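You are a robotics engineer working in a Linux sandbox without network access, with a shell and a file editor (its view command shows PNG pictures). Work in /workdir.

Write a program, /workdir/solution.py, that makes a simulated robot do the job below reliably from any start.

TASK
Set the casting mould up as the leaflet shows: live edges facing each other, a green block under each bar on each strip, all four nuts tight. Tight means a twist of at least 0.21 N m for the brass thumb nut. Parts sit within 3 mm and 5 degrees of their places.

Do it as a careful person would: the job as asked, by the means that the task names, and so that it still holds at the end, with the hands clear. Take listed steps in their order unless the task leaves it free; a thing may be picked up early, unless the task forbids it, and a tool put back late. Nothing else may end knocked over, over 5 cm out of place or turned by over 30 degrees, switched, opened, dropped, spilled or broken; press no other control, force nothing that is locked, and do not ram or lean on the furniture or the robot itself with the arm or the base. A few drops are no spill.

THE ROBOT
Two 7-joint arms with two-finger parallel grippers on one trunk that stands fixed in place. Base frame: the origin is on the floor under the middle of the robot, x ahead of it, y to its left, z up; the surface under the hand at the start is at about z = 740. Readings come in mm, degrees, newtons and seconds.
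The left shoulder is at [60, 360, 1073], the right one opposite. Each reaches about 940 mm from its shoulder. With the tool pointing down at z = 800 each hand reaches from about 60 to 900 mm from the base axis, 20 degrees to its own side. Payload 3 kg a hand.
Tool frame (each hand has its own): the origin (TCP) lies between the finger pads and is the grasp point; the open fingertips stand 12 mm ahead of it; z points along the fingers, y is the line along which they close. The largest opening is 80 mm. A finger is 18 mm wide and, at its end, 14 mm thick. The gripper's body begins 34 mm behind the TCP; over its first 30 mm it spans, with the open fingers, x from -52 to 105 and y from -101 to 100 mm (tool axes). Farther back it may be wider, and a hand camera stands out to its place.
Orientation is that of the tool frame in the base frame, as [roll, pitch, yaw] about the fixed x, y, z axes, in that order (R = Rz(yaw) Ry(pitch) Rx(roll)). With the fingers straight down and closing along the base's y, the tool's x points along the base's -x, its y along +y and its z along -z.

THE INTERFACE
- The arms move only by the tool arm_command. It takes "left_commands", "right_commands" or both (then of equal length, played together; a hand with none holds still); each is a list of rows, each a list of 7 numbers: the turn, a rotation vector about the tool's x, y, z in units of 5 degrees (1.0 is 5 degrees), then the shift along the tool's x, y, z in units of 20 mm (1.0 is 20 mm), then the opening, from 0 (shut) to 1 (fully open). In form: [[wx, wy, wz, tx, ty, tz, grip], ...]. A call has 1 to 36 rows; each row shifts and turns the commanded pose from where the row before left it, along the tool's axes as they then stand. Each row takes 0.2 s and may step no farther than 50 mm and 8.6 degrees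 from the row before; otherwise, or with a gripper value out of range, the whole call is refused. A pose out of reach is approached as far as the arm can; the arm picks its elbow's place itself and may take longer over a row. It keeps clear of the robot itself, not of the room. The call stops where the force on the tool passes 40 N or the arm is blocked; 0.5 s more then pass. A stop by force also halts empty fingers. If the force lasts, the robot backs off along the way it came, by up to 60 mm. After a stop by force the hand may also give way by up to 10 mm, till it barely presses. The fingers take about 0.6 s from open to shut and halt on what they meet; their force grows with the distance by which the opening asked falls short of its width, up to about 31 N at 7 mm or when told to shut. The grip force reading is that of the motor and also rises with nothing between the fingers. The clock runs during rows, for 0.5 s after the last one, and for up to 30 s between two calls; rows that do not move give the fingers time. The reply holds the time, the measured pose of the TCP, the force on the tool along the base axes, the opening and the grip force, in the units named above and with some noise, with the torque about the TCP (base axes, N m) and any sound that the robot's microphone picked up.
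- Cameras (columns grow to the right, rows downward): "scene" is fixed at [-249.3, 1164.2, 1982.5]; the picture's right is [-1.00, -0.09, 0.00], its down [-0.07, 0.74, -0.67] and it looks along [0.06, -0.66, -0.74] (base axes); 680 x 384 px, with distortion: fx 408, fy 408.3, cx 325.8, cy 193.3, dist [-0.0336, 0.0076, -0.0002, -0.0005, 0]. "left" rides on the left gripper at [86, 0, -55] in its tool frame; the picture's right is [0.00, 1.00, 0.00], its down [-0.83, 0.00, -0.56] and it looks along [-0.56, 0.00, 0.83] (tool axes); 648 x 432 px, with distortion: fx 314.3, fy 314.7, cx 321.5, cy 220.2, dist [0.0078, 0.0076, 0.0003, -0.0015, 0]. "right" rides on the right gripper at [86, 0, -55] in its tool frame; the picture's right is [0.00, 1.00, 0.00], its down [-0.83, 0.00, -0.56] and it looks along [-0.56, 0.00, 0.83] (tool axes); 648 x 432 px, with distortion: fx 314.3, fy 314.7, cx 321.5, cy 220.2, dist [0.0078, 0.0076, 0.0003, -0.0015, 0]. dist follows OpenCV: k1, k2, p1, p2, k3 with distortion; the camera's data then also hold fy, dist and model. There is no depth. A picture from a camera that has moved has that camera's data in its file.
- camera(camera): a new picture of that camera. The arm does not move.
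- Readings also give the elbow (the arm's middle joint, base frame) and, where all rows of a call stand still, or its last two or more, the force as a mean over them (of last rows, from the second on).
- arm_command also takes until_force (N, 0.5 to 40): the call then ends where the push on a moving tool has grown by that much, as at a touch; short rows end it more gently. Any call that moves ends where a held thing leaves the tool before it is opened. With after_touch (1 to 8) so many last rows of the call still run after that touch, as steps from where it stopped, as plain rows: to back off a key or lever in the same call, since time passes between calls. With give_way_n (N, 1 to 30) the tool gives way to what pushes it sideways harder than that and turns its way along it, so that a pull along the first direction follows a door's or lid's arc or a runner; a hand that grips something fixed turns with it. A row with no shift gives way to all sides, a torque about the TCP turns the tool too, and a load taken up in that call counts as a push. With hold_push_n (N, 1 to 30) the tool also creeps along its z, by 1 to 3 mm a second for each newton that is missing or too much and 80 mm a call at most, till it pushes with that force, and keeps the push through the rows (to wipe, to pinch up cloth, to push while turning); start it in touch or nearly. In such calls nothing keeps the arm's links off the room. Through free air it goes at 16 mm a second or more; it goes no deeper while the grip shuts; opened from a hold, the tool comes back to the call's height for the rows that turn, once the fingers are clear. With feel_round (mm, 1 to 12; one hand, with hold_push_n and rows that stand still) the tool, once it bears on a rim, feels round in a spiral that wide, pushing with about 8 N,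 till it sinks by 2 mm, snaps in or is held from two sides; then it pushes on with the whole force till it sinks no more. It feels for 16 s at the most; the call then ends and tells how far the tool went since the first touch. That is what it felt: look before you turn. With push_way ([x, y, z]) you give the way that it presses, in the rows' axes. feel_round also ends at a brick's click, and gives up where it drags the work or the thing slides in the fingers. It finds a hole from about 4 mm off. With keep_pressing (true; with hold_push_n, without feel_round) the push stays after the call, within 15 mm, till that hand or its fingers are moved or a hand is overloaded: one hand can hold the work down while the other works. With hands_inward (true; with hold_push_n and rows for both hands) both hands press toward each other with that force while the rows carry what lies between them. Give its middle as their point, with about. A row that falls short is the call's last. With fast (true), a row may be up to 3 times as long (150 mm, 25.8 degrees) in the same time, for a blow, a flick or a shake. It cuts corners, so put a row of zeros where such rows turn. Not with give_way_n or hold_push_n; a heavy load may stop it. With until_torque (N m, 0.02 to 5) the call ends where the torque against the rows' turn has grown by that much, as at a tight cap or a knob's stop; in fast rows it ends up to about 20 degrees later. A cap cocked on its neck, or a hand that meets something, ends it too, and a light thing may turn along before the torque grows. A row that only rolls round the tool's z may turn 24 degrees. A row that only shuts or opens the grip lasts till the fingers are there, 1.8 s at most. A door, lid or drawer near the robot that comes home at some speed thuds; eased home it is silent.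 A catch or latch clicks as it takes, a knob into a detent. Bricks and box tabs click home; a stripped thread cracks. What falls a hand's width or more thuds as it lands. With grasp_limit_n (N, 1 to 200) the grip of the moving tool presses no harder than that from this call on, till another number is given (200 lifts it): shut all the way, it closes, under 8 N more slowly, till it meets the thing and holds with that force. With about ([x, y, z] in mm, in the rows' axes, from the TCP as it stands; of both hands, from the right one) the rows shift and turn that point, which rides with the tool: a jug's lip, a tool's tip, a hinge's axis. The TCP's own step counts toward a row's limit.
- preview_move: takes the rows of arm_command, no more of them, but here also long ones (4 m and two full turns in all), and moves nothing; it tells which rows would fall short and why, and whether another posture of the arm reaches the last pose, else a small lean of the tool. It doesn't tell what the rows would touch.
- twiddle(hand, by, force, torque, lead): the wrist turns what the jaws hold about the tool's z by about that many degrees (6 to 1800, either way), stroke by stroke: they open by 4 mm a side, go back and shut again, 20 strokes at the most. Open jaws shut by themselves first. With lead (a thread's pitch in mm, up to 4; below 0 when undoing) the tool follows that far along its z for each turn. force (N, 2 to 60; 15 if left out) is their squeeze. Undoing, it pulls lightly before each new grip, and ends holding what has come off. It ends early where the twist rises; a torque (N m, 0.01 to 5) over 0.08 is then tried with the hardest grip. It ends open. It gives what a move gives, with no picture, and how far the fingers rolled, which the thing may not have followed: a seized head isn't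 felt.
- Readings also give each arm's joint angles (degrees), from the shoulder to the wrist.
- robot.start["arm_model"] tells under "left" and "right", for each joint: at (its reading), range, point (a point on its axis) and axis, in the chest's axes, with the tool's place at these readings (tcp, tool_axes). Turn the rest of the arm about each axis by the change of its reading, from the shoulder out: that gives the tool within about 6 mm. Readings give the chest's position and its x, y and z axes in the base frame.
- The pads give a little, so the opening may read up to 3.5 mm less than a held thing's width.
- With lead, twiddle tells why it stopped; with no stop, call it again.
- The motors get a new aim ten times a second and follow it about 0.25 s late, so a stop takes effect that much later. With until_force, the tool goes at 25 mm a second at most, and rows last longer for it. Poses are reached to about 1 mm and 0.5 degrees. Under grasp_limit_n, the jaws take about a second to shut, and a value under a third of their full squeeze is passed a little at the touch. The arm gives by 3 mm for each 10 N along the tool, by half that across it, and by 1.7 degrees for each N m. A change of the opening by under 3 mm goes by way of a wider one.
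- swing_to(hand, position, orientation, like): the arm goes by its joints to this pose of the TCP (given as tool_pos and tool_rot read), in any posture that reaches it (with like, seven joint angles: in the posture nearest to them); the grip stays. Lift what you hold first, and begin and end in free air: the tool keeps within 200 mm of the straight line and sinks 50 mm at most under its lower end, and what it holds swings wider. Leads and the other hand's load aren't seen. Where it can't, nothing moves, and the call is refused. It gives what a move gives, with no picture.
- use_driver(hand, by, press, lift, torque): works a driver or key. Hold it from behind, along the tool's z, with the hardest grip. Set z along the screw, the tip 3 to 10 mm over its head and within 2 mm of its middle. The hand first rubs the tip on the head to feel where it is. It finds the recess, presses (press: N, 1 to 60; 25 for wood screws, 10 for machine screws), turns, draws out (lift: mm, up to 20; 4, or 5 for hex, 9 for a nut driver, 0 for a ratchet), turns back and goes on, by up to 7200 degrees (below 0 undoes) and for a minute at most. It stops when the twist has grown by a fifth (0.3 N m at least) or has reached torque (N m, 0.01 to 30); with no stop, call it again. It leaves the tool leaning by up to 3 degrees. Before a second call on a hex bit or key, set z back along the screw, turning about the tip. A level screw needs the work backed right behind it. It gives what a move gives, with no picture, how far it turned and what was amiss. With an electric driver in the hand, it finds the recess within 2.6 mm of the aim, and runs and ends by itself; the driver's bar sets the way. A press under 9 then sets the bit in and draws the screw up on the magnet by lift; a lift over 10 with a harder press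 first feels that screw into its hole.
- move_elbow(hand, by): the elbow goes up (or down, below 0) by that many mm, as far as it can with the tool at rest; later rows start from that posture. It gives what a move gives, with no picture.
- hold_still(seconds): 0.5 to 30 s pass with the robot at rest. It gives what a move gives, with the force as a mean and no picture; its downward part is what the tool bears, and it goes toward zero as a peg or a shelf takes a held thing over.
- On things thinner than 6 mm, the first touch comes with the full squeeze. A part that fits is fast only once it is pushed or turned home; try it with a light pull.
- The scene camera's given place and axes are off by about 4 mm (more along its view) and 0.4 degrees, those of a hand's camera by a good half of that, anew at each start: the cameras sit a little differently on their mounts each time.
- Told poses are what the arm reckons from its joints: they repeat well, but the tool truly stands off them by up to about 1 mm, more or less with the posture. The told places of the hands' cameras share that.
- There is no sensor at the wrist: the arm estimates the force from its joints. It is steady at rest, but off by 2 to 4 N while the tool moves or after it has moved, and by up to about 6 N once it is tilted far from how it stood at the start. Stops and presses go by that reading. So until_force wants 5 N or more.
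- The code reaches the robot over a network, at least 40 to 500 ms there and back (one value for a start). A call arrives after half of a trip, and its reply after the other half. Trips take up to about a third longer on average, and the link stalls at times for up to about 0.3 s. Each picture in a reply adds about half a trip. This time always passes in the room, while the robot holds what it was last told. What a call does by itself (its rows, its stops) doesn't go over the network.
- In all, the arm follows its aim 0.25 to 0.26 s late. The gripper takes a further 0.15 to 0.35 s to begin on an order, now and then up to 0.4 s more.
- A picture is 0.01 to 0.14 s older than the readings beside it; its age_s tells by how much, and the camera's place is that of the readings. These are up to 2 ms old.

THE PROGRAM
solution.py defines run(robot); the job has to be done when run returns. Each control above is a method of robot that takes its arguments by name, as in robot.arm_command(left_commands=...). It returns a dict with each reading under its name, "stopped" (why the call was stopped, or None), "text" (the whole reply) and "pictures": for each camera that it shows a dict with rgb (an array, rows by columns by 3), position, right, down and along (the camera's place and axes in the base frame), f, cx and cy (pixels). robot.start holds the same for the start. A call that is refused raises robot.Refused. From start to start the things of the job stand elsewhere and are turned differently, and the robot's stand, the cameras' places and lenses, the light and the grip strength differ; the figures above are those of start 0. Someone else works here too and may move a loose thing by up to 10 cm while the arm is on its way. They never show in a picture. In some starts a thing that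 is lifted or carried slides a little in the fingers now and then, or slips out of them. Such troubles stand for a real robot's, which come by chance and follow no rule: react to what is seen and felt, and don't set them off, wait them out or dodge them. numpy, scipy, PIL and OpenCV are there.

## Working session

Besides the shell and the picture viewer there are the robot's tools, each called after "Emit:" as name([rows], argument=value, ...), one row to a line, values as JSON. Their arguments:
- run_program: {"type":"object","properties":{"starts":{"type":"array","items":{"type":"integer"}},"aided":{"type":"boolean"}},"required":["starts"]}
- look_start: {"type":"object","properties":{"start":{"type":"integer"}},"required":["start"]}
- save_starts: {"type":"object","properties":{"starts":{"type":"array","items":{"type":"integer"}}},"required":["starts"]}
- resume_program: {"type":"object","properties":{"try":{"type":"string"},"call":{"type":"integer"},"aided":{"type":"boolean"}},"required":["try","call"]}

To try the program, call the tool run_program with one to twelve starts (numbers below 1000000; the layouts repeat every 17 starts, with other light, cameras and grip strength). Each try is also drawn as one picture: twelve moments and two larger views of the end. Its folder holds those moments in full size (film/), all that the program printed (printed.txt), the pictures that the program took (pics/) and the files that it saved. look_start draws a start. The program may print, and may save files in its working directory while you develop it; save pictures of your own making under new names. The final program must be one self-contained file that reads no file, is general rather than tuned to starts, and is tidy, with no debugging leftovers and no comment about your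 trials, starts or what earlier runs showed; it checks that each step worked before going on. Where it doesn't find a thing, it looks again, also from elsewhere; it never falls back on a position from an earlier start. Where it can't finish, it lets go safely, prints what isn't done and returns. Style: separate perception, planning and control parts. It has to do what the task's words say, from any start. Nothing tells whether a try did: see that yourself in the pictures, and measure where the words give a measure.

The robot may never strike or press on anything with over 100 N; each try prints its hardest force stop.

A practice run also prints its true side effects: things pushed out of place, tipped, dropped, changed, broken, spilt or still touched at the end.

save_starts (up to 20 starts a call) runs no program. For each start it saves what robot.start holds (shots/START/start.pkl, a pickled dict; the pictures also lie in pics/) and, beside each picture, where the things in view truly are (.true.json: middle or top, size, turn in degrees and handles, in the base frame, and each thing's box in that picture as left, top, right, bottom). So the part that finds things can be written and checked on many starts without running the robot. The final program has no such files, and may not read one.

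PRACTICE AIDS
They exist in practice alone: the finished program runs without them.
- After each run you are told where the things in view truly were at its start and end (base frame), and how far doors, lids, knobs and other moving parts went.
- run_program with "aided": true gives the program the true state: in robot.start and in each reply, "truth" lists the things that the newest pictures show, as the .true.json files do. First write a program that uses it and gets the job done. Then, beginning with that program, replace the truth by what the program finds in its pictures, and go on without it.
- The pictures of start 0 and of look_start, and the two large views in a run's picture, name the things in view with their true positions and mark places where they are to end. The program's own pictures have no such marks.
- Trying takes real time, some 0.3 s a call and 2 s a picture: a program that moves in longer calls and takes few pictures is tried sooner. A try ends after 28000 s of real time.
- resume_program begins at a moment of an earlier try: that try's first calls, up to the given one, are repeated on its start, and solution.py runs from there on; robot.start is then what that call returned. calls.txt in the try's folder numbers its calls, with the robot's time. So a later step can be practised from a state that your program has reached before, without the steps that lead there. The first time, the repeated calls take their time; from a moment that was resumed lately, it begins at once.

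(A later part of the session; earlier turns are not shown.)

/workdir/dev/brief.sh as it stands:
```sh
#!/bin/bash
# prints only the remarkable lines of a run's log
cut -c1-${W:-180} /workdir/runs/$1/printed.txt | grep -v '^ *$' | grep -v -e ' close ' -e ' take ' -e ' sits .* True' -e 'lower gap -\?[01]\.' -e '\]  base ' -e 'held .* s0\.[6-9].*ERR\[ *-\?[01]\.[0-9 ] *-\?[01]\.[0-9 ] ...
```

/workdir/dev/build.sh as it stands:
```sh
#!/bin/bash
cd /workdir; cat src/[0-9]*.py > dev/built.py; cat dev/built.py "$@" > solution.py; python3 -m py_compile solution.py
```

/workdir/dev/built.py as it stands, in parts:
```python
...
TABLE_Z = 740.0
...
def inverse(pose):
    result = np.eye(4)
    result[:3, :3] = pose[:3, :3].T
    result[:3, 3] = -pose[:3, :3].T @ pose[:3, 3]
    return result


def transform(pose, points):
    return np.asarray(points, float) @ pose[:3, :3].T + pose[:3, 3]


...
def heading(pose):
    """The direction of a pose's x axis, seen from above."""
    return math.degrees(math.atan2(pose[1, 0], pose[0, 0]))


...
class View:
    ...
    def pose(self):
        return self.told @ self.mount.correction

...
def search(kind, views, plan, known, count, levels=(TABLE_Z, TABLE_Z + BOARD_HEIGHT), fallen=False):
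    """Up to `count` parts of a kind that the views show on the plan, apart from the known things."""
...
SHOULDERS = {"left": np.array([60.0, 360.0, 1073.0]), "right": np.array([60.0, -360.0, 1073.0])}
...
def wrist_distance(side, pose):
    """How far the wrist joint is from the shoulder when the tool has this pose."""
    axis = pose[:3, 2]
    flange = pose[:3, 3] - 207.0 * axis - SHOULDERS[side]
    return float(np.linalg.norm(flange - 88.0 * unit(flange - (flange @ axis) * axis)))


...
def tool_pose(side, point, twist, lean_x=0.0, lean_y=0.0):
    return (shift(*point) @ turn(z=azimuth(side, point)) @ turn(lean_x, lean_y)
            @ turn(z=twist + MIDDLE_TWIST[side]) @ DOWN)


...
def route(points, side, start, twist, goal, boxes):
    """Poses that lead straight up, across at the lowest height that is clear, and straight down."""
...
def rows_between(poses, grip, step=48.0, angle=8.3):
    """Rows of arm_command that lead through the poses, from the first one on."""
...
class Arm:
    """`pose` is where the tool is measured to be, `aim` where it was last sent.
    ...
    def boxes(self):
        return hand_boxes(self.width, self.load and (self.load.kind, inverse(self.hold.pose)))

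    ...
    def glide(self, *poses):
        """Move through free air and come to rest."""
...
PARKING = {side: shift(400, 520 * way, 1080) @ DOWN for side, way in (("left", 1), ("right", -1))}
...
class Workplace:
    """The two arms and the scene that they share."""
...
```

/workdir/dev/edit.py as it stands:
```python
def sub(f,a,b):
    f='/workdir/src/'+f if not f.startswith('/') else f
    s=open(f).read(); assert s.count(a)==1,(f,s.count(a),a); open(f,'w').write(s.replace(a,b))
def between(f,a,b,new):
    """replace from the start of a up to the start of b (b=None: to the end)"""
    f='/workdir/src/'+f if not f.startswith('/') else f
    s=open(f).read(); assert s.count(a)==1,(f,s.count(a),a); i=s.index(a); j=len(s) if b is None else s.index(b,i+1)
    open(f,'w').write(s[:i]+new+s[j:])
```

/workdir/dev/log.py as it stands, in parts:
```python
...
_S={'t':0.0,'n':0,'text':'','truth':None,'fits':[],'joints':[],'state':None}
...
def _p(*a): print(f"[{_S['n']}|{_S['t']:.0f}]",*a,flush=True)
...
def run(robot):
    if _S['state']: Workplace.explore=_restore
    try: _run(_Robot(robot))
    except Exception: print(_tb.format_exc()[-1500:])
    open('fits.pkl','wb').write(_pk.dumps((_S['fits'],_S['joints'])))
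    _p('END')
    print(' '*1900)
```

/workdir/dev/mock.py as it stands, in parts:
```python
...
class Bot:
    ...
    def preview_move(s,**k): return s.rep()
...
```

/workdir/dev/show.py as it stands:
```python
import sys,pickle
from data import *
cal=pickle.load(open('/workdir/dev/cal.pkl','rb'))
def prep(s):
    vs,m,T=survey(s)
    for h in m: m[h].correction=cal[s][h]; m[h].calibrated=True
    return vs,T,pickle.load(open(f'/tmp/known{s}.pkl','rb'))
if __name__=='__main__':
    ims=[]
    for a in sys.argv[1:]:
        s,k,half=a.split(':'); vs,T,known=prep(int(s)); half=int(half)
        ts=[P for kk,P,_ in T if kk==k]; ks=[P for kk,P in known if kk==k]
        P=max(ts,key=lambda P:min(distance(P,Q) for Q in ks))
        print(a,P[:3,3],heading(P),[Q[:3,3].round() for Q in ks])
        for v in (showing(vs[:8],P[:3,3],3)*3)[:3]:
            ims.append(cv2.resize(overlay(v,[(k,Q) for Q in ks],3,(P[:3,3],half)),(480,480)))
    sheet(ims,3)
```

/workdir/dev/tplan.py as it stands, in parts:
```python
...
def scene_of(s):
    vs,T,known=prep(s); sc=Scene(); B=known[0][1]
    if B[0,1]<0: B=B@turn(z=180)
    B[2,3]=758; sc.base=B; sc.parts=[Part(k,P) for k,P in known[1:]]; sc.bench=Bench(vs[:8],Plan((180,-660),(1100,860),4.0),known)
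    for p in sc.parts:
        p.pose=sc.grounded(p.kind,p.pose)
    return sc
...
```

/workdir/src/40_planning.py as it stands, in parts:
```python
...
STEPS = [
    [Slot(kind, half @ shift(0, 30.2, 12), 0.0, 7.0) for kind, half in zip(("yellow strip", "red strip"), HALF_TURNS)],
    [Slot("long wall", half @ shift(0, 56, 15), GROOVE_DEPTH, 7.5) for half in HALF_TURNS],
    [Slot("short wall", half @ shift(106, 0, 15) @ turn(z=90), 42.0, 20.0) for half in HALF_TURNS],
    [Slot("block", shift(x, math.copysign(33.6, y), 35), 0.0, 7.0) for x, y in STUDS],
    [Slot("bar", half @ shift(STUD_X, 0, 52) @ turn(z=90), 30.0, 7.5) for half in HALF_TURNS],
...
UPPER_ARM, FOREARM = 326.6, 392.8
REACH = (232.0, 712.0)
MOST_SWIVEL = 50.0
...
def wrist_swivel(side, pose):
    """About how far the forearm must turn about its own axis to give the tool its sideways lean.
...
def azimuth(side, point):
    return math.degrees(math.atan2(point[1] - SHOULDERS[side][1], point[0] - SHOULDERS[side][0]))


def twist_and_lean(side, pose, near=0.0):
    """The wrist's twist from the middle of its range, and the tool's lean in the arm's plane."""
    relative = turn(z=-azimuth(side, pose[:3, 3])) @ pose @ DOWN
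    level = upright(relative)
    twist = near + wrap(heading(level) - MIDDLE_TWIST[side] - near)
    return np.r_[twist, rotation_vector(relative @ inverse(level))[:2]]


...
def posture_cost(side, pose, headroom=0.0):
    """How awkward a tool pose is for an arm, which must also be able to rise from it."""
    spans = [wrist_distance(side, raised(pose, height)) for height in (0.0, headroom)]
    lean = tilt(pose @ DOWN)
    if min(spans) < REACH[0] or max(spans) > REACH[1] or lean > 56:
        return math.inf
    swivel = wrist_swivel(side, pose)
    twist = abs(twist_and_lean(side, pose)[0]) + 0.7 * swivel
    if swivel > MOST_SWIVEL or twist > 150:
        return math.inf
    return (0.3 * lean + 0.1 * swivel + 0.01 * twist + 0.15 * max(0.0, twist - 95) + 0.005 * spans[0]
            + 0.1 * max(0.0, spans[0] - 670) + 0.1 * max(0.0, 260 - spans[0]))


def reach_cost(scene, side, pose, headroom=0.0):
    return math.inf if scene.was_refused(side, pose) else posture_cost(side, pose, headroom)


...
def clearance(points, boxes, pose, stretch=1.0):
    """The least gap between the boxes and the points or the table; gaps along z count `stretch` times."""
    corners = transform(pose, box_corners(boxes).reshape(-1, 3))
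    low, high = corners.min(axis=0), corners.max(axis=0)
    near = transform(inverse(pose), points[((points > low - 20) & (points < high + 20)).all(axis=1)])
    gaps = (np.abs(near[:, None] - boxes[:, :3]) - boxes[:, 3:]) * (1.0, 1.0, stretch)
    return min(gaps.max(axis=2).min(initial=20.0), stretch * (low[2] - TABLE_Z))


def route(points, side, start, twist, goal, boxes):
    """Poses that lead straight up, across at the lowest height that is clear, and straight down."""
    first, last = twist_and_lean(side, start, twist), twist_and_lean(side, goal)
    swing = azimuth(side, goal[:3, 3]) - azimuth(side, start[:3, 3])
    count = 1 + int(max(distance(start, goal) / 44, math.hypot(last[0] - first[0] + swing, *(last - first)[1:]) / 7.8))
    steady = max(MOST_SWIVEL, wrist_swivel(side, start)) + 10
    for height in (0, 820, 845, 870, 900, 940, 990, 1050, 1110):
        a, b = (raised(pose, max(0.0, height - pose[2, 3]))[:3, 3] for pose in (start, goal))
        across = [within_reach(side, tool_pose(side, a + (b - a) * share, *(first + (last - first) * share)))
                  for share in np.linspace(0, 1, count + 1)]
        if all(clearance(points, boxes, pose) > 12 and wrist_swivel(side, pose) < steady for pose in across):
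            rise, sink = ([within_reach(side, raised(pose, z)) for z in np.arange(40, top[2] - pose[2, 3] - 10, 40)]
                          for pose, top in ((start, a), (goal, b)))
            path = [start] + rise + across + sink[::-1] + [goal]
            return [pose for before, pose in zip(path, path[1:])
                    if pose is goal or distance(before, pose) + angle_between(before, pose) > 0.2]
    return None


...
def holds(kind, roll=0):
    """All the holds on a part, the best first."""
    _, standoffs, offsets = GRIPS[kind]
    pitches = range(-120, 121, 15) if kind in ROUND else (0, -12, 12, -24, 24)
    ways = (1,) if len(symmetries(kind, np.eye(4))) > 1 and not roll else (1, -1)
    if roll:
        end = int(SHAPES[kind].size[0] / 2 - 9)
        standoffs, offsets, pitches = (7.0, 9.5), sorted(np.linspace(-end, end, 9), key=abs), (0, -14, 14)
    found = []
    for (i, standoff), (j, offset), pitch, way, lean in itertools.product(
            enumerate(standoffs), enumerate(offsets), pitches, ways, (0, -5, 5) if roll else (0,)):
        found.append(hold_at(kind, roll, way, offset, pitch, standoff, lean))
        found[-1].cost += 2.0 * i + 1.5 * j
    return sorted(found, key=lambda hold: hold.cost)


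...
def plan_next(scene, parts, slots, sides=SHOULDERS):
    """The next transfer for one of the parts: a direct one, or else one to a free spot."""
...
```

```bash
cd /workdir/dev && time python tplan.py 1 2 3 5 6 7 8 9 10 11 12 13 14 15 16 2>&1 | cut -c1-190
```

```text
[[  0.    -0.83  -0.56  86.  ]
 [  1.     0.     0.     0.  ]
 [  0.    -0.56   0.83 -55.  ]
 [  0.     0.     0.     1.  ]]
== 1 base [535.04 -28.3  758.  ] -90
  red strip    [ 493. -248.  761.] t0 right hold [-8.  1.  5.] p0 c 3+8+2 play 16 [115.   0.   0.] [ 9.  0. -0.]  3.2s
== 2 base [635.77  -5.79 758.  ] -93
  red strip    [ 617. -221.  761.] t0 right hold [-8.  1.  5.] p0 c 3+9+3 play 16 [-62.  -0.  -0.] [10. -0.  0.]  5.3s
== 3 base [529.29  27.39 758.  ] -89
  red strip    [ 541. -178.  761.] t0 left  hold [-8.  1.  5.] p0 c 4+6+2 play 16 [93.  0.  0.] [-6.  0.  0.]  7.0s
  yellow strip [ 532. -264.  761.] t0 left  hold [-22.   2.  14.] p0 c 4+11+4 play 16 [96.  0.  0.] [-12.   0.   0.]  4.4s
  block        [341.  36. 751.] t1 left  hold [ 0.  0. 10.] p0 c 0+2+4 play 16 [4. 0. 0.] [79.  0. -0.]  3.7s
  nut          [382. 465. 753.] t54 left  hold [ 5.  0. 12.] p30 c 4+14+21 play 16 [-55. -24.   4.] [ 9.  9. 13.] STAGE [ 476. -208.  758.] t14 3.6s
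== 5 base [568.8  131.38 758.  ] -73
  red strip    [590. -79. 761.] t0 left  hold [8. 2. 5.] p0 c 3+9+2 play 16 [85.  0. -0.] [-2.  0.  0.]  7.6s
  yellow strip [ 590. -148.  761.] t0 left  hold [-22.   2.  14.] p0 c 4+11+4 play 16 [-92.  -0.   0.] [-7.  0.  0.]  5.3s
  nut          [389. 471. 749.] t13 left  hold [ 3.  0. 13.] p15 c 3+10+14 play 16 [17.  1.  2.] [20.  6. 14.] STAGE [ 568. -108.  756.] t0 3.1s
== 6 base [435.53  72.78 758.  ] -22
  red strip    [ 477. -137.  761.] t0 right hold [-8.  1.  5.] p0 c 3+5+3 play 16 [-79.   0.   0.] [66.  0. -0.]  6.7s
  yellow strip [ 513. -217.  767.] t3 left  hold [-22.   2.  14.] p0 c 4+11+4 play 16 [98.  3. -2.] [57.  0.  0.]  4.9s
  nut          [407. 255. 751.] t33 left  hold [-5.  0. 12.] p30 c 4+5+19 play 16 [-42.   3.   0.] [ 36.  -3. -16.] STAGE [ 384. -160.  758.] t14 7.0s
  nut          [274. 438. 748.] t3 right hold [-3.  0. 13.] p15 c 3+18+11 play 16 [-75.  -8. -13.] [-54.  -2. -15.] STAGE [ 384. -160.  756.] t0 4.1s
== 7 base [529.66  82.09 758.  ] -13
  red strip    [ 477. -109.  761.] t0 right hold [-8.  1.  5.] p0 c 3+5+4 play 16 [-67.  -0.  -0.] [81. -0. -0.]  6.5s
  yellow strip [ 590. -198.  761.] t0 right hold [-8.  3. 10.] p0 c 6+10+4 play 16 [-61.   0.   0.] [77. -0. -0.]  5.8s
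== 8 base [518.2   33.79 758.  ] -86
  red strip    [ 590. -177.  761.] t0 left  hold [8. 2. 5.] p0 c 3+10+2 play 16 [91.  0. -0.] [-4. -0. -0.]  6.1s
  yellow strip [ 590. -248.  761.] t0 right hold [-8.  3. 10.] p0 c 6+10+3 play 16 [-56.  -0.  -0.] [ 9. -0.  0.]  3.6s
  block        [377. -71. 751.] t0 right hold [ 0.  0. 10.] p0 c 0+2+4 play 16 [-42.   0.  -0.] [-79.  -0.  -0.]  4.8s
  block        [ 384. -354.  751.] t2 right hold [ 0.  0. 10.] p0 c 0+2+4 play 16 [-46.   0.   0.] [-76.  -0.  -0.]  3.4s
  block        [ 381. -215.  752.] t90 right hold [-7.  0.  7.] p45 c 2+18+34 play 16 [-71.  20.  40.] [53. 18.  2.] STAGE [664. 104. 755.] t27 9.2s
== 9 base [552.89 177.81 758.  ] -92
  red strip    [590. -27. 761.] t0 right hold [-22.   0.  14.] p0 c 4+5+5 play 16 [104.   0.   0.] [-5.  0. -0.]  7.9s
  yellow strip [590. -97. 761.] t0 left  hold [-22.   2.  14.] p0 c 4+10+4 play 16 [-95.   0.   0.] [-30.   0.   0.]  5.0s
  block        [355.  51. 751.] t2 left  hold [ 0.  0. 10.] p0 c 0+2+3 play 16 [24. -0. -0.] [58.  0. -0.]  3.2s
== 10 base [485.27 192.46 758.  ] -92
  red strip    [490. -29. 761.] t0 right hold [-22.   0.  14.] p0 c 4+4+4 play 16 [99.  0.  0.] [-11.  -0.   0.]  6.7s
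  yellow strip [490. -98. 761.] t0 left  hold [-22.   2.  14.] p0 c 4+9+4 play 16 [-89.  -0.   0.] [-29.  -0.  -0.]  4.3s
  long wall    [273. 429. 761.] t0 right hold [24.  0. 23.] p0 c 0+8+12 play 16 [-29.   0.  -0.] [-83.   0.   0.] STAGE [448. -80. 770.] t0 28.9s
== 11 base [457.51  98.91 758.  ] -91
  red strip    [ 490. -128.  761.] t0 right hold [-22.   0.  14.] p0 c 4+5+4 play 16 [108.   0.   0.] [-6.  0. -0.]  6.7s
  yellow strip [ 491. -198.  761.] t0 left  hold [-22.   2.  14.] p0 c 4+9+4 play 16 [-84.  -0.   0.] [-17.   0.   0.]  4.2s
  long wall    [602. 105. 761.] t0 right hold [-24.   0.  23.] p0 c 0+27+12 play 16 [ 6. -4. -5.] [-82.   0.   0.] STAGE [456. -76. 761.] t0 24.6s
== 12 base [474.84  31.05 758.  ] -90
  red strip    [ 490. -178.  761.] t0 left  hold [-8.  1.  5.] p0 c 4+6+2 play 16 [96.  0. -0.] [-4.  0.  0.]  6.3s
  yellow strip [ 467. -257.  761.] t0 left  hold [-22.   2.  14.] p0 c 4+9+4 play 16 [-72.  -0.   0.] [-11.   0.   0.]  3.9s
  block        [ 334. -154.  760.] t2 right hold [ 0.  0. 10.] p0 c 0+2+4 play 16 [-37.   0.  -0.] [-87.   0.   0.]  5.0s
  block        [303. -28. 751.] t2 left  hold [ 0.  0. 10.] p0 c 0+3+3 play 16 [58.  0.  0.] [81.  0.  0.]  3.9s
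  block        [ 281. -302.  751.] t2 left  hold [ 0.  0. 10.] p0 c 0+4+4 play 16 [-63.   0.   0.] [76.  0.  0.]  3.2s
  block        [ 359. -389.  751.] t1 right hold [ 4.  0. 14.] p15 c 5+11+12 play 16 [-40.  -1.  15.] [-82.   9.  12.]  2.5s
  nut          [296.  54. 748.] t7 right hold [ 5.  0. 12.] p30 c 4+12+19 play 16 [ 23. -21.   8.] [-45.   0.  16.] STAGE [ 424. -208.  758.] t14 3.7s
== 13 base [493.72  40.6  758.  ] -83
  red strip    [ 543. -181.  761.] t0 left  hold [8. 2. 5.] p0 c 3+9+2 play 16 [94.  0.  0.] [1. 0. 0.]  6.1s
  yellow strip [ 543. -251.  761.] t0 right hold [-8.  3. 10.] p0 c 6+10+3 play 16 [-57.   0.   0.] [11.  0. -0.]  3.9s
  block        [332. -29. 751.] t2 right hold [ 0.  0. 10.] p0 c 0+2+4 play 16 [39.  0. -0.] [-78.   0.   0.]  6.1s
  block        [ 325. -290.  751.] t1 left  hold [ 0.  0. 10.] p0 c 0+4+4 play 16 [-67.  -0.   0.] [87.  0.  0.]  4.6s
  block        [ 327. -211.  751.] t1 left  hold [ 0.  0. 14.] p0 c 4+3+4 play 16 [-3. -0. -0.] [82.  0.  0.]  3.4s
  block        [ 327. -166.  752.] t90 right hold [-7.  0.  7.] p45 c 2+19+27 play 16 [-78.  24.  37.] [-42.   1. -18.] STAGE [ 492. -208.  764.] t27 7.3s
  nut          [660. 221. 751.] t37 left  hold [-3.  0. 13.] p15 c 3+11+13 play 16 [ 73. -10.  20.] [ 53.   2. -15.] STAGE [ 492. -212.  756.] t0 3.0s
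== 14 base [588.75  22.35 758.  ] -90
  red strip    [ 590. -177.  761.] t0 left  hold [8. 2. 5.] p0 c 3+10+3 play 16 [91.  0.  0.] [-12.   0.  -0.]  7.9s
  yellow strip [ 590. -247.  761.] t0 right hold [-8.  3. 14.] p0 c 8+10+3 play 16 [-56.   0.   0.] [10.  0. -0.]  4.0s
  block        [ 373. -367.  761.] t89 left  hold [9. 0. 5.] p60 c 3+16+34 play 16 [ 22. -12. -29.] [-19.  41.  20.] STAGE [436. -52. 754.] t14 4.4s
  nut          [648. 207. 749.] t16 left  hold [-3.  0. 13.] p15 c 3+8+12 play 16 [-29.   1.   0.] [ 54.   2. -15.] STAGE [436. 132. 748.] t0 3.9s
== 15 base [582.43 -77.93 758.  ] -93
  red strip    [ 590. -279.  761.] t0 right hold [-22.   0.  14.] p0 c 4+9+4 play 16 [127.   0.   0.] [14.  0. -0.]  4.3s
  nut          [408. 173. 760.] t40 right hold [ 5.  0. 12.] p30 c 4+8+19 play 16 [-89.  -7.  -7.] [-51.   3.  30.] STAGE [ 532. -308.  756.] t0 9.9s
  nut          [692. 100. 754.] t86 left  hold [-9.  0.  8.] p60 c 5+14+36 play 16 [-32.  25.   6.] [ 55.   6. -33.] STAGE [ 532. -308.  759.] t27 4.8s
== 16 base [587.95  80.33 758.  ] -93
  red strip    [ 590. -127.  761.] t0 right hold [-22.   0.  14.] p0 c 4+7+4 play 16 [112.   0.   0.] [ 2.  0. -0.]  8.5s
  yellow strip [ 590. -196.  761.] t0 right hold [-8.  3. 10.] p0 c 6+10+3 play 16 [-62.   0.   0.] [ 4.  0. -0.]  5.1s
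  block        [372. 168. 751.] t1 left  hold [ 0.  0. 10.] p0 c 0+2+4 play 16 [-13.   0.   0.] [66.  0. -0.]  3.1s
real	4m15.775s
user	8m2.454s
sys	0m1.034s
```

```bash
cd /workdir/dev && cat > reach_exp.py <<'E'

import re as _re
def run(robot):
    arms={s:Arm(robot,s) for s in SHOULDERS}; none=np.zeros((0,3))
    a=arms['right']; a.glide(*route(none,'right',a.aim,a.twist,PARKING['right'],a.boxes))
    a=arms['left']; side='left'
    a.glide(*route(none,side,a.aim,a.twist,tool_pose(side,(480,100,950),0),a.boxes))
    for z in (756,860):
      for ly in (-15,0,15,30):
        line=[]
        for y in (200,100,0,-100,-200,-300,-400):
          res=[]
          for tw in (-70,40):
            P=[tool_pose(side,(x,y,z),tw,0,ly) for x in range(440,179,-10)]
            P=[p for p in P if wrist_distance(side,p)<705]
            if not P: res.append('  - '); continue
            lead=[tool_pose(side,(480*(1-k)+P[0][0,3]*k,100+(y-100)*k,950-k*(900-z)),tw*k,0,ly*k) for k in (0.33,0.66,1)]
            rows=rows_between([a.aim,*lead,*P],1.0,400.0,90.0)
            t=robot.preview_move(left_commands=rows)['text']
            m=_re.search(r'row (\d+): ([^;]*)',t)
            if m:
                i=int(m.group(1))-1-(len(rows)-len(P)); p=P[max(i,0)]
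                res.append(f"{p[0,3]:.0f}{'B' if 'body' in m.group(2) else 'J' if 'joint' in m.group(2) else 'O'}{'!' if i<0 else ''}/{wrist_distance(side,p):.0f}")
            else: res.append('ok')
          line.append(f"y{y}:"+','.join(res))
        print(z,ly,' '.join(line))
E
./build.sh dev/reach_exp.py
```

```text
(no output)
```

Emit:
run_program(starts=[6])

```text
start 6: the program ran to its end; ended at 12 s after 106 calls; force stops 0; side effects: none; picture: runs/030_start6/film.png
truly, at the start (base frame, mm): mould base middle [436.0, 73.0, 787.0], turned 158.0 degrees; long mould wall middle [450.0, 295.0, 770.0], turned 180.0 degrees; short mould wall middle [536.0, 532.0, 767.0], turned -86.0 degrees; red live-edge strip middle [477.0, -137.0, 761.0], turned -5.0 degrees; hold-down bar middle [490.0, -267.0, 755.0], turned -180.0 degrees; long mould wall middle [450.0, 355.0, 770.0], turned 0.0 degrees; yellow live-edge strip middle [514.0, -219.0, 761.0], turned -2.0 degrees; hold-down bar middle [506.0, -312.0, 755.0], turned -5.0 degrees; pressure block middle [315.0, -206.0, 760.0], turned -37.0 degrees; pressure block middle [281.0, -265.0, 751.0], turned 94.0 degrees; pressure block middle [369.0, -264.0, 760.0], turned 142.0 degrees; pressure block middle [335.0, -160.0, 760.0], turned -72.0 degrees; brass thumb nut middle [624.0, 459.0, 747.0], turned 124.0 degrees; brass thumb nut middle [406.0, 256.0, 751.0], turned -85.0 degrees; wall parts board middle [450.0, 385.0, 748.0], turned -90.0 degrees; pink polishing cloth middle [697.0, -252.0, 765.0], its own corners [[726.0, -351.0, 747.0], [639.0, -310.0, 747.0], [641.0, -159.0, 751.0], [721.0, -192.0, 745.0]], 30% lying open
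truly, at the end (base frame, mm): mould base middle [436.0, 73.0, 787.0], turned 158.0 degrees; long mould wall middle [450.0, 295.0, 770.0], turned 180.0 degrees; short mould wall middle [536.0, 532.0, 767.0], turned -86.0 degrees; red live-edge strip middle [477.0, -137.0, 761.0], turned -5.0 degrees; hold-down bar middle [490.0, -267.0, 755.0], turned -180.0 degrees; long mould wall middle [450.0, 355.0, 770.0], turned 0.0 degrees; short mould wall middle [331.0, 582.0, 761.0], turned 122.0 degrees; yellow live-edge strip middle [514.0, -219.0, 761.0], turned -2.0 degrees; hold-down bar middle [506.0, -312.0, 755.0], turned -5.0 degrees; pressure block middle [315.0, -206.0, 760.0], turned -37.0 degrees; pressure block middle [281.0, -265.0, 751.0], turned 94.0 degrees; pressure block middle [369.0, -264.0, 760.0], turned 142.0 degrees; pressure block middle [335.0, -160.0, 760.0], turned -72.0 degrees; brass thumb nut middle [624.0, 459.0, 747.0], turned 124.0 degrees; brass thumb nut middle [406.0, 256.0, 751.0], turned -85.0 degrees; mould leaflet middle [751.0, 131.0, 873.0], turned -89.0 degrees
756 -15 y200:190B/155,220B/165 y100:ok,210B/214 y0:ok,210B/288 y-100:ok,210B/373 y-200:ok,210B/463 y-300:190B/552,250B/566 y-400:210B/651,250B/660
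756 0 y200:ok,190J/161 y100:ok,ok y0:ok,ok y-100:ok,ok y-200:ok,ok y-300:200B/597,250B/609 y-400:220O/697,250B/704
756 15 y200:ok,190B/199 y100:ok,200B/280 y0:ok,200B/367 y-100:180B/454,200B/459 y-200:180B/549,200B/554 y-300:200B/650,250B/662 y-400:  - ,  - 
756 30 y200:ok,190B/252 y100:ok,190B/332 y0:180B/417,ok y-100:180B/511,200B/517 y-200:180B/607,200B/612 y-300:180O!/704,180O!/704 y-400:  - ,  - 
860 -15 y200:300J/154,300J/154 y100:190J/156,190J/156 y0:ok,ok y-100:ok,ok y-200:ok,ok y-300:ok,200O/537 y-400:210O/637,230O/641
860 0 y200:260J/168,260J/168 y100:ok,ok y0:ok,ok y-100:ok,ok y-200:ok,ok y-300:180O/583,210O/589 y-400:260O/698,250O/695
860 15 y200:180J/169,180J/169 y100:ok,ok y0:ok,ok y-100:ok,ok y-200:ok,ok y-300:220O/648,230O/650 y-400:  - ,  - 
860 30 y200:ok,ok y100:ok,ok y0:ok,ok y-100:ok,ok y-200:180O/600,190O/602 y-300:210O!/704,210O!/704 y-400:  - ,  -
```

```bash
cd /workdir/dev && python - <<'E'
from edit import *
sub('40_planning.py','''    if min(spans) < REACH[0] or max(spans) > REACH[1] or lean > 56:
''','''    across = azimuth(side, pose[:3, 3]) * (1 if side == "right" else -1)
    if min(spans) < REACH[0] or max(spans) > REACH[1] or lean > 56 or across > 73:
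''')
sub('40_planning.py','''0.1 * max(0.0, 260 - spans[0]))''','''0.1 * max(0.0, 260 - spans[0]) + 0.8 * max(0.0, across - 64))''')
sub('/workdir/dev/tplan.py','or t>3:','or t>12:')
E
./build.sh dev/log.py; time python tplan.py 6 10 11 12 2>&1 | cut -c1-190; python - <<'E'
import sys; sys.path.insert(0,'/workdir/dev')
from tplan import *
import cProfile,pstats
sc=scene_of(14); slots=STEPS[0]; parts=[p for p in sc.parts if 'strip' in p.kind]
cProfile.run('plan_next(sc,parts,slots)','/tmp/pr'); pstats.Stats('/tmp/pr').sort_stats('cumtime').print_stats(14)
E
```

```text
[[  0.    -0.83  -0.56  86.  ]
 [  1.     0.     0.     0.  ]
 [  0.    -0.56   0.83 -55.  ]
 [  0.     0.     0.     1.  ]]
== 6 base [435.53  72.78 758.  ] -22
  nut          [407. 255. 751.] t33 left  hold [-5.  0. 12.] p30 c 4+5+19 play 16 [-42.   3.   0.] [ 36.  -3. -16.] STAGE [ 384. -160.  758.] t14 8.3s
  nut          [274. 438. 748.] t3 left  hold [ 5.  0. 12.] p30 c 4+17+18 play 10 [47. -1. 30.] [11. 17. 25.] STAGE [340. -48. 748.] t0 7.3s
  nut          [270. 388. 748.] t2 left  hold [ 5.  0. 12.] p30 c 4+11+18 play 16 [38.  4. 30.] [11. 17. 25.] STAGE [340. -48. 748.] t0 3.3s
== 10 base [485.27 192.46 758.  ] -92
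  long wall    [273. 429. 761.] t0 left  hold [-51.   0.  22.] p24 c 6+30+22 play 16 [-72. -18.  17.] [-99. -14.  20.] STAGE [484.  20. 761.] t0 27.4s
== 11 base [457.51  98.91 758.  ] -91
  long wall    [602. 105. 761.] t0 right hold [-24.   0.  23.] p0 c 0+27+12 play 16 [ 6. -4. -5.] [-82.   0.   0.] STAGE [456. -76. 761.] t0 24.8s
  NO PLAN [('short wall', array([276., 434., 761.]), 0)] 17.7s
== 12 base [474.84  31.05 758.  ] -90
  block        [ 359. -389.  751.] t1 right hold [ 4.  0. 14.] p15 c 5+11+12 play 16 [-40.  -1.  15.] [-82.   9.  12.]  2.6s
  nut          [296.  54. 748.] t7 right hold [ 5.  0. 12.] p30 c 4+12+19 play 16 [ 23. -21.   8.] [-45.   0.  16.] STAGE [ 424. -208.  758.] t14 4.3s
Thu Dec 24 11:57:02 2026    /tmp/pr

         415265 function calls (413012 primitive calls) in 9.221 seconds

   Ordered by: cumulative time
   List reduced from 202 to 14 due to restriction <14>

   ncalls  tottime  percall  cumtime  percall filename:lineno(function)
        1    0.000    0.000    9.224    9.224 {built-in method builtins.exec}
        1    0.000    0.000    9.224    9.224 <string>:1(<module>)
        1    0.000    0.000    9.224    9.224 /workdir/dev/built.py:1574(plan_next)
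        3    0.000    0.000    9.224    3.075 /workdir/dev/built.py:1577(<genexpr>)
        2    0.000    0.000    9.224    4.612 /workdir/dev/built.py:1516(plan_direct)
        2    0.009    0.005    9.166    4.583 /workdir/dev/built.py:1430(plan_transfer)
      938    0.022    0.000    8.985    0.010 /workdir/dev/built.py:1378(best_goal)
     1056    3.132    0.003    8.338    0.008 /workdir/dev/built.py:1204(clearance)
    14711    5.051    0.000    5.051    0.000 {method 'reduce' of 'numpy.ufunc' objects}
     3012    0.007    0.000    4.214    0.001 {method 'max' of 'numpy.ndarray' objects}
     1056    0.003    0.000    0.784    0.001 {method 'all' of 'numpy.ndarray' objects}
 3219/966    0.007    0.000    0.541    0.001 {built-in method builtins.sorted}


real	1m53.007s
user	3m18.157s
sys	0m0.385s
```

```bash
cd /workdir/dev && python - <<'E'
from edit import *
sub('40_planning.py','REACH = (232.0, 712.0)','REACH, NEAREST = (234.0, 712.0), 206.0')
between('40_planning.py','    if min(spans) < REACH[0]','def reach_cost','''    if min(spans) < NEAREST or max(spans) > REACH[1] or lean > 56 or across > 73:
        return math.inf
    swivel = wrist_swivel(side, pose)
    twist = abs(twist_and_lean(side, pose)[0]) + 0.7 * swivel
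    if swivel > MOST_SWIVEL or twist > 150:
        return math.inf
    return (0.3 * lean + 0.1 * swivel + 0.01 * twist + 0.005 * spans[0] + 0.15 * max(0.0, twist - 95)
            + 0.1 * max(0.0, spans[0] - 670) + 1.0 * max(0.0, REACH[0] - min(spans)) + 0.8 * max(0.0, across - 64))


''')
between('40_planning.py','    near = transform(inverse(pose), points[((points > low','def route(','''    for axis in (1, 0, 2):
        points = points[np.abs(points[:, axis] - (low + high)[axis] / 2) < (high - low)[axis] / 2 + 20]
    near = transform(inverse(pose), points)
    x, y, z = (np.abs(near[:, axis] - boxes[:, axis, None]) - boxes[:, 3 + axis, None] for axis in range(3))
    return min(np.maximum(np.maximum(x, y), stretch * z).min(initial=20.0), stretch * (low[2] - TABLE_Z))


''')
sub('40_planning.py','else (0, -12, 12, -24, 24)','else (0, -12, 12, -24, 24, -36, 36)')
E
./build.sh dev/log.py; time python tplan.py 6 10 11 12 2>&1 | cut -c1-190; python - <<'E'
import sys; sys.path.insert(0,'/workdir/dev')
from tplan import *
sc=scene_of(11); print([(p.kind,p.pose[:3,3].round(),round(heading(p.pose))) for p in sc.parts])
E
```

```text
[[  0.    -0.83  -0.56  86.  ]
 [  1.     0.     0.     0.  ]
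 [  0.    -0.56   0.83 -55.  ]
 [  0.     0.     0.     1.  ]]
== 6 base [435.53  72.78 758.  ] -22
  nut          [407. 255. 751.] t33 left  hold [-5.  0. 12.] p30 c 4+5+19 play 16 [-42.   3.   0.] [ 36.  -3. -16.] STAGE [ 384. -160.  758.] t14 2.5s
  nut          [274. 438. 748.] t3 left  hold [ 5.  0. 12.] p30 c 4+17+18 play 10 [47. -1. 30.] [11. 17. 25.] STAGE [340. -48. 748.] t0 2.0s
  nut          [270. 388. 748.] t2 left  hold [ 5.  0. 12.] p30 c 4+11+18 play 16 [38.  4. 30.] [11. 17. 25.] STAGE [340. -48. 748.] t0 0.8s
== 10 base [485.27 192.46 758.  ] -92
  long wall    [273. 429. 761.] t0 left  hold [-75.   0.  22.] p24 c 10+19+21 play 16 [101. -20.  13.] [ 79. -14.  20.] STAGE [484.  20. 761.] t0 6.4s
== 11 base [457.51  98.91 758.  ] -91
  long wall    [602. 105. 761.] t0 right hold [-24.   0.  23.] p0 c 0+27+12 play 16 [ 6. -4. -5.] [-82.   0.   0.] STAGE [456. -76. 761.] t0 6.3s
  short wall   [276. 434. 761.] t0 left  hold [-3.  0. 22.] p24 c 1+42+17 play 16 [-59. -19.  20.] [-93. -16.  18.]  0.1s
== 12 base [474.84  31.05 758.  ] -90
  nut          [296.  54. 748.] t7 right hold [ 5.  0. 12.] p30 c 4+12+19 play 16 [ 23. -21.   8.] [-45.   0.  16.] STAGE [ 424. -208.  758.] t14 1.2s
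[('long wall', array([602., 105., 761.]), 90), ('long wall', array([300., 134., 762.]), 76), ('short wall', array([276., 434., 761.]), 92), ('short wall', array([592., 429., 770.]), 159), ('red strip', array([ 490., -128.,  761.]), 180), ('yellow strip', array([ 491., -198.,  761.]), 180), ('bar', array([ 491., -324.,  755.]), 0), ('bar', array([ 491., -266.,  755.]), 0), ('block', array([ 282., -194.,  751.]), 0), ('block', array([ 342., -154.,  760.]), 0), ('block', array([ 266., -250.,  751.]), 45), ('block', array([ 341., -321.,  760.]), 0), ('nut', array([482., 439., 757.]), 45), ('nut', array([462., 352., 757.]), 45), ('nut', array([407., 528., 748.]), 0), ('nut', array([458., 303., 757.]), 0)]
real	0m30.756s
user	0m56.555s
sys	0m0.416s
```

```bash
cd /workdir/runs && for r in 009_* 026_*; do echo "$r $(stat -c %y $r/pics/* | cut -c12-19 | sort | sed -n '1p;$p' | tr '\n' ' ') $(stat -c %y $r/calls.txt | cut -c12-19) $(ls $r/pics/*.png | wc -l)"; done; head -3 026_start0/calls.txt | cut -c1-150
```

```text
009_start1 00:00:00 00:00:00  00:00:00 17
009_start10 00:00:00 00:00:00  00:00:00 17
009_start11 00:00:00 00:00:00  00:00:00 17
009_start12 00:00:00 00:00:00  00:00:00 17
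009_start14 00:00:00 00:00:00  00:00:00 17
009_start16 00:00:00 00:00:00  00:00:00 17
009_start2 00:00:00 00:00:00  00:00:00 17
009_start5 00:00:00 00:00:00  00:00:00 17
009_start7 00:00:00 00:00:00  00:00:00 17
009_start9 00:00:00 00:00:00  00:00:00 17
026_start0 00:00:00 00:00:00  00:00:00 109
026_start10 00:00:00 00:00:00  00:00:00 49
026_start13 00:00:00 00:00:00  00:00:00 109
026_start6 00:00:00 00:00:00  00:00:00 152
1 0.1 s preview_move
2 3.2 s arm_command
3 3.3 s preview_move
```

```bash
cd /workdir/dev && python - <<'E'
from edit import *
sub('/workdir/dev/log.py',"    if _S['state']: Workplace.explore=_restore\n","    if _S['state']: Workplace.explore=_restore\n    _p('WALL',_time.strftime('%H:%M:%S'))\n")
sub('/workdir/dev/log.py',"    _p('END')","    _p('END',_time.strftime('%H:%M:%S'))")
sub('/workdir/dev/brief.sh',"-e ' close '","-e ' close ' -e ' roll '")
E
./build.sh dev/log.py; python mock.py 11 2>&1 | tail -4 | cut -c1-100
```

```text
The mould is set up and all four nuts are tight.
[420|766] END 11:59:15
                                                                                                    
sim 766 real 25
```

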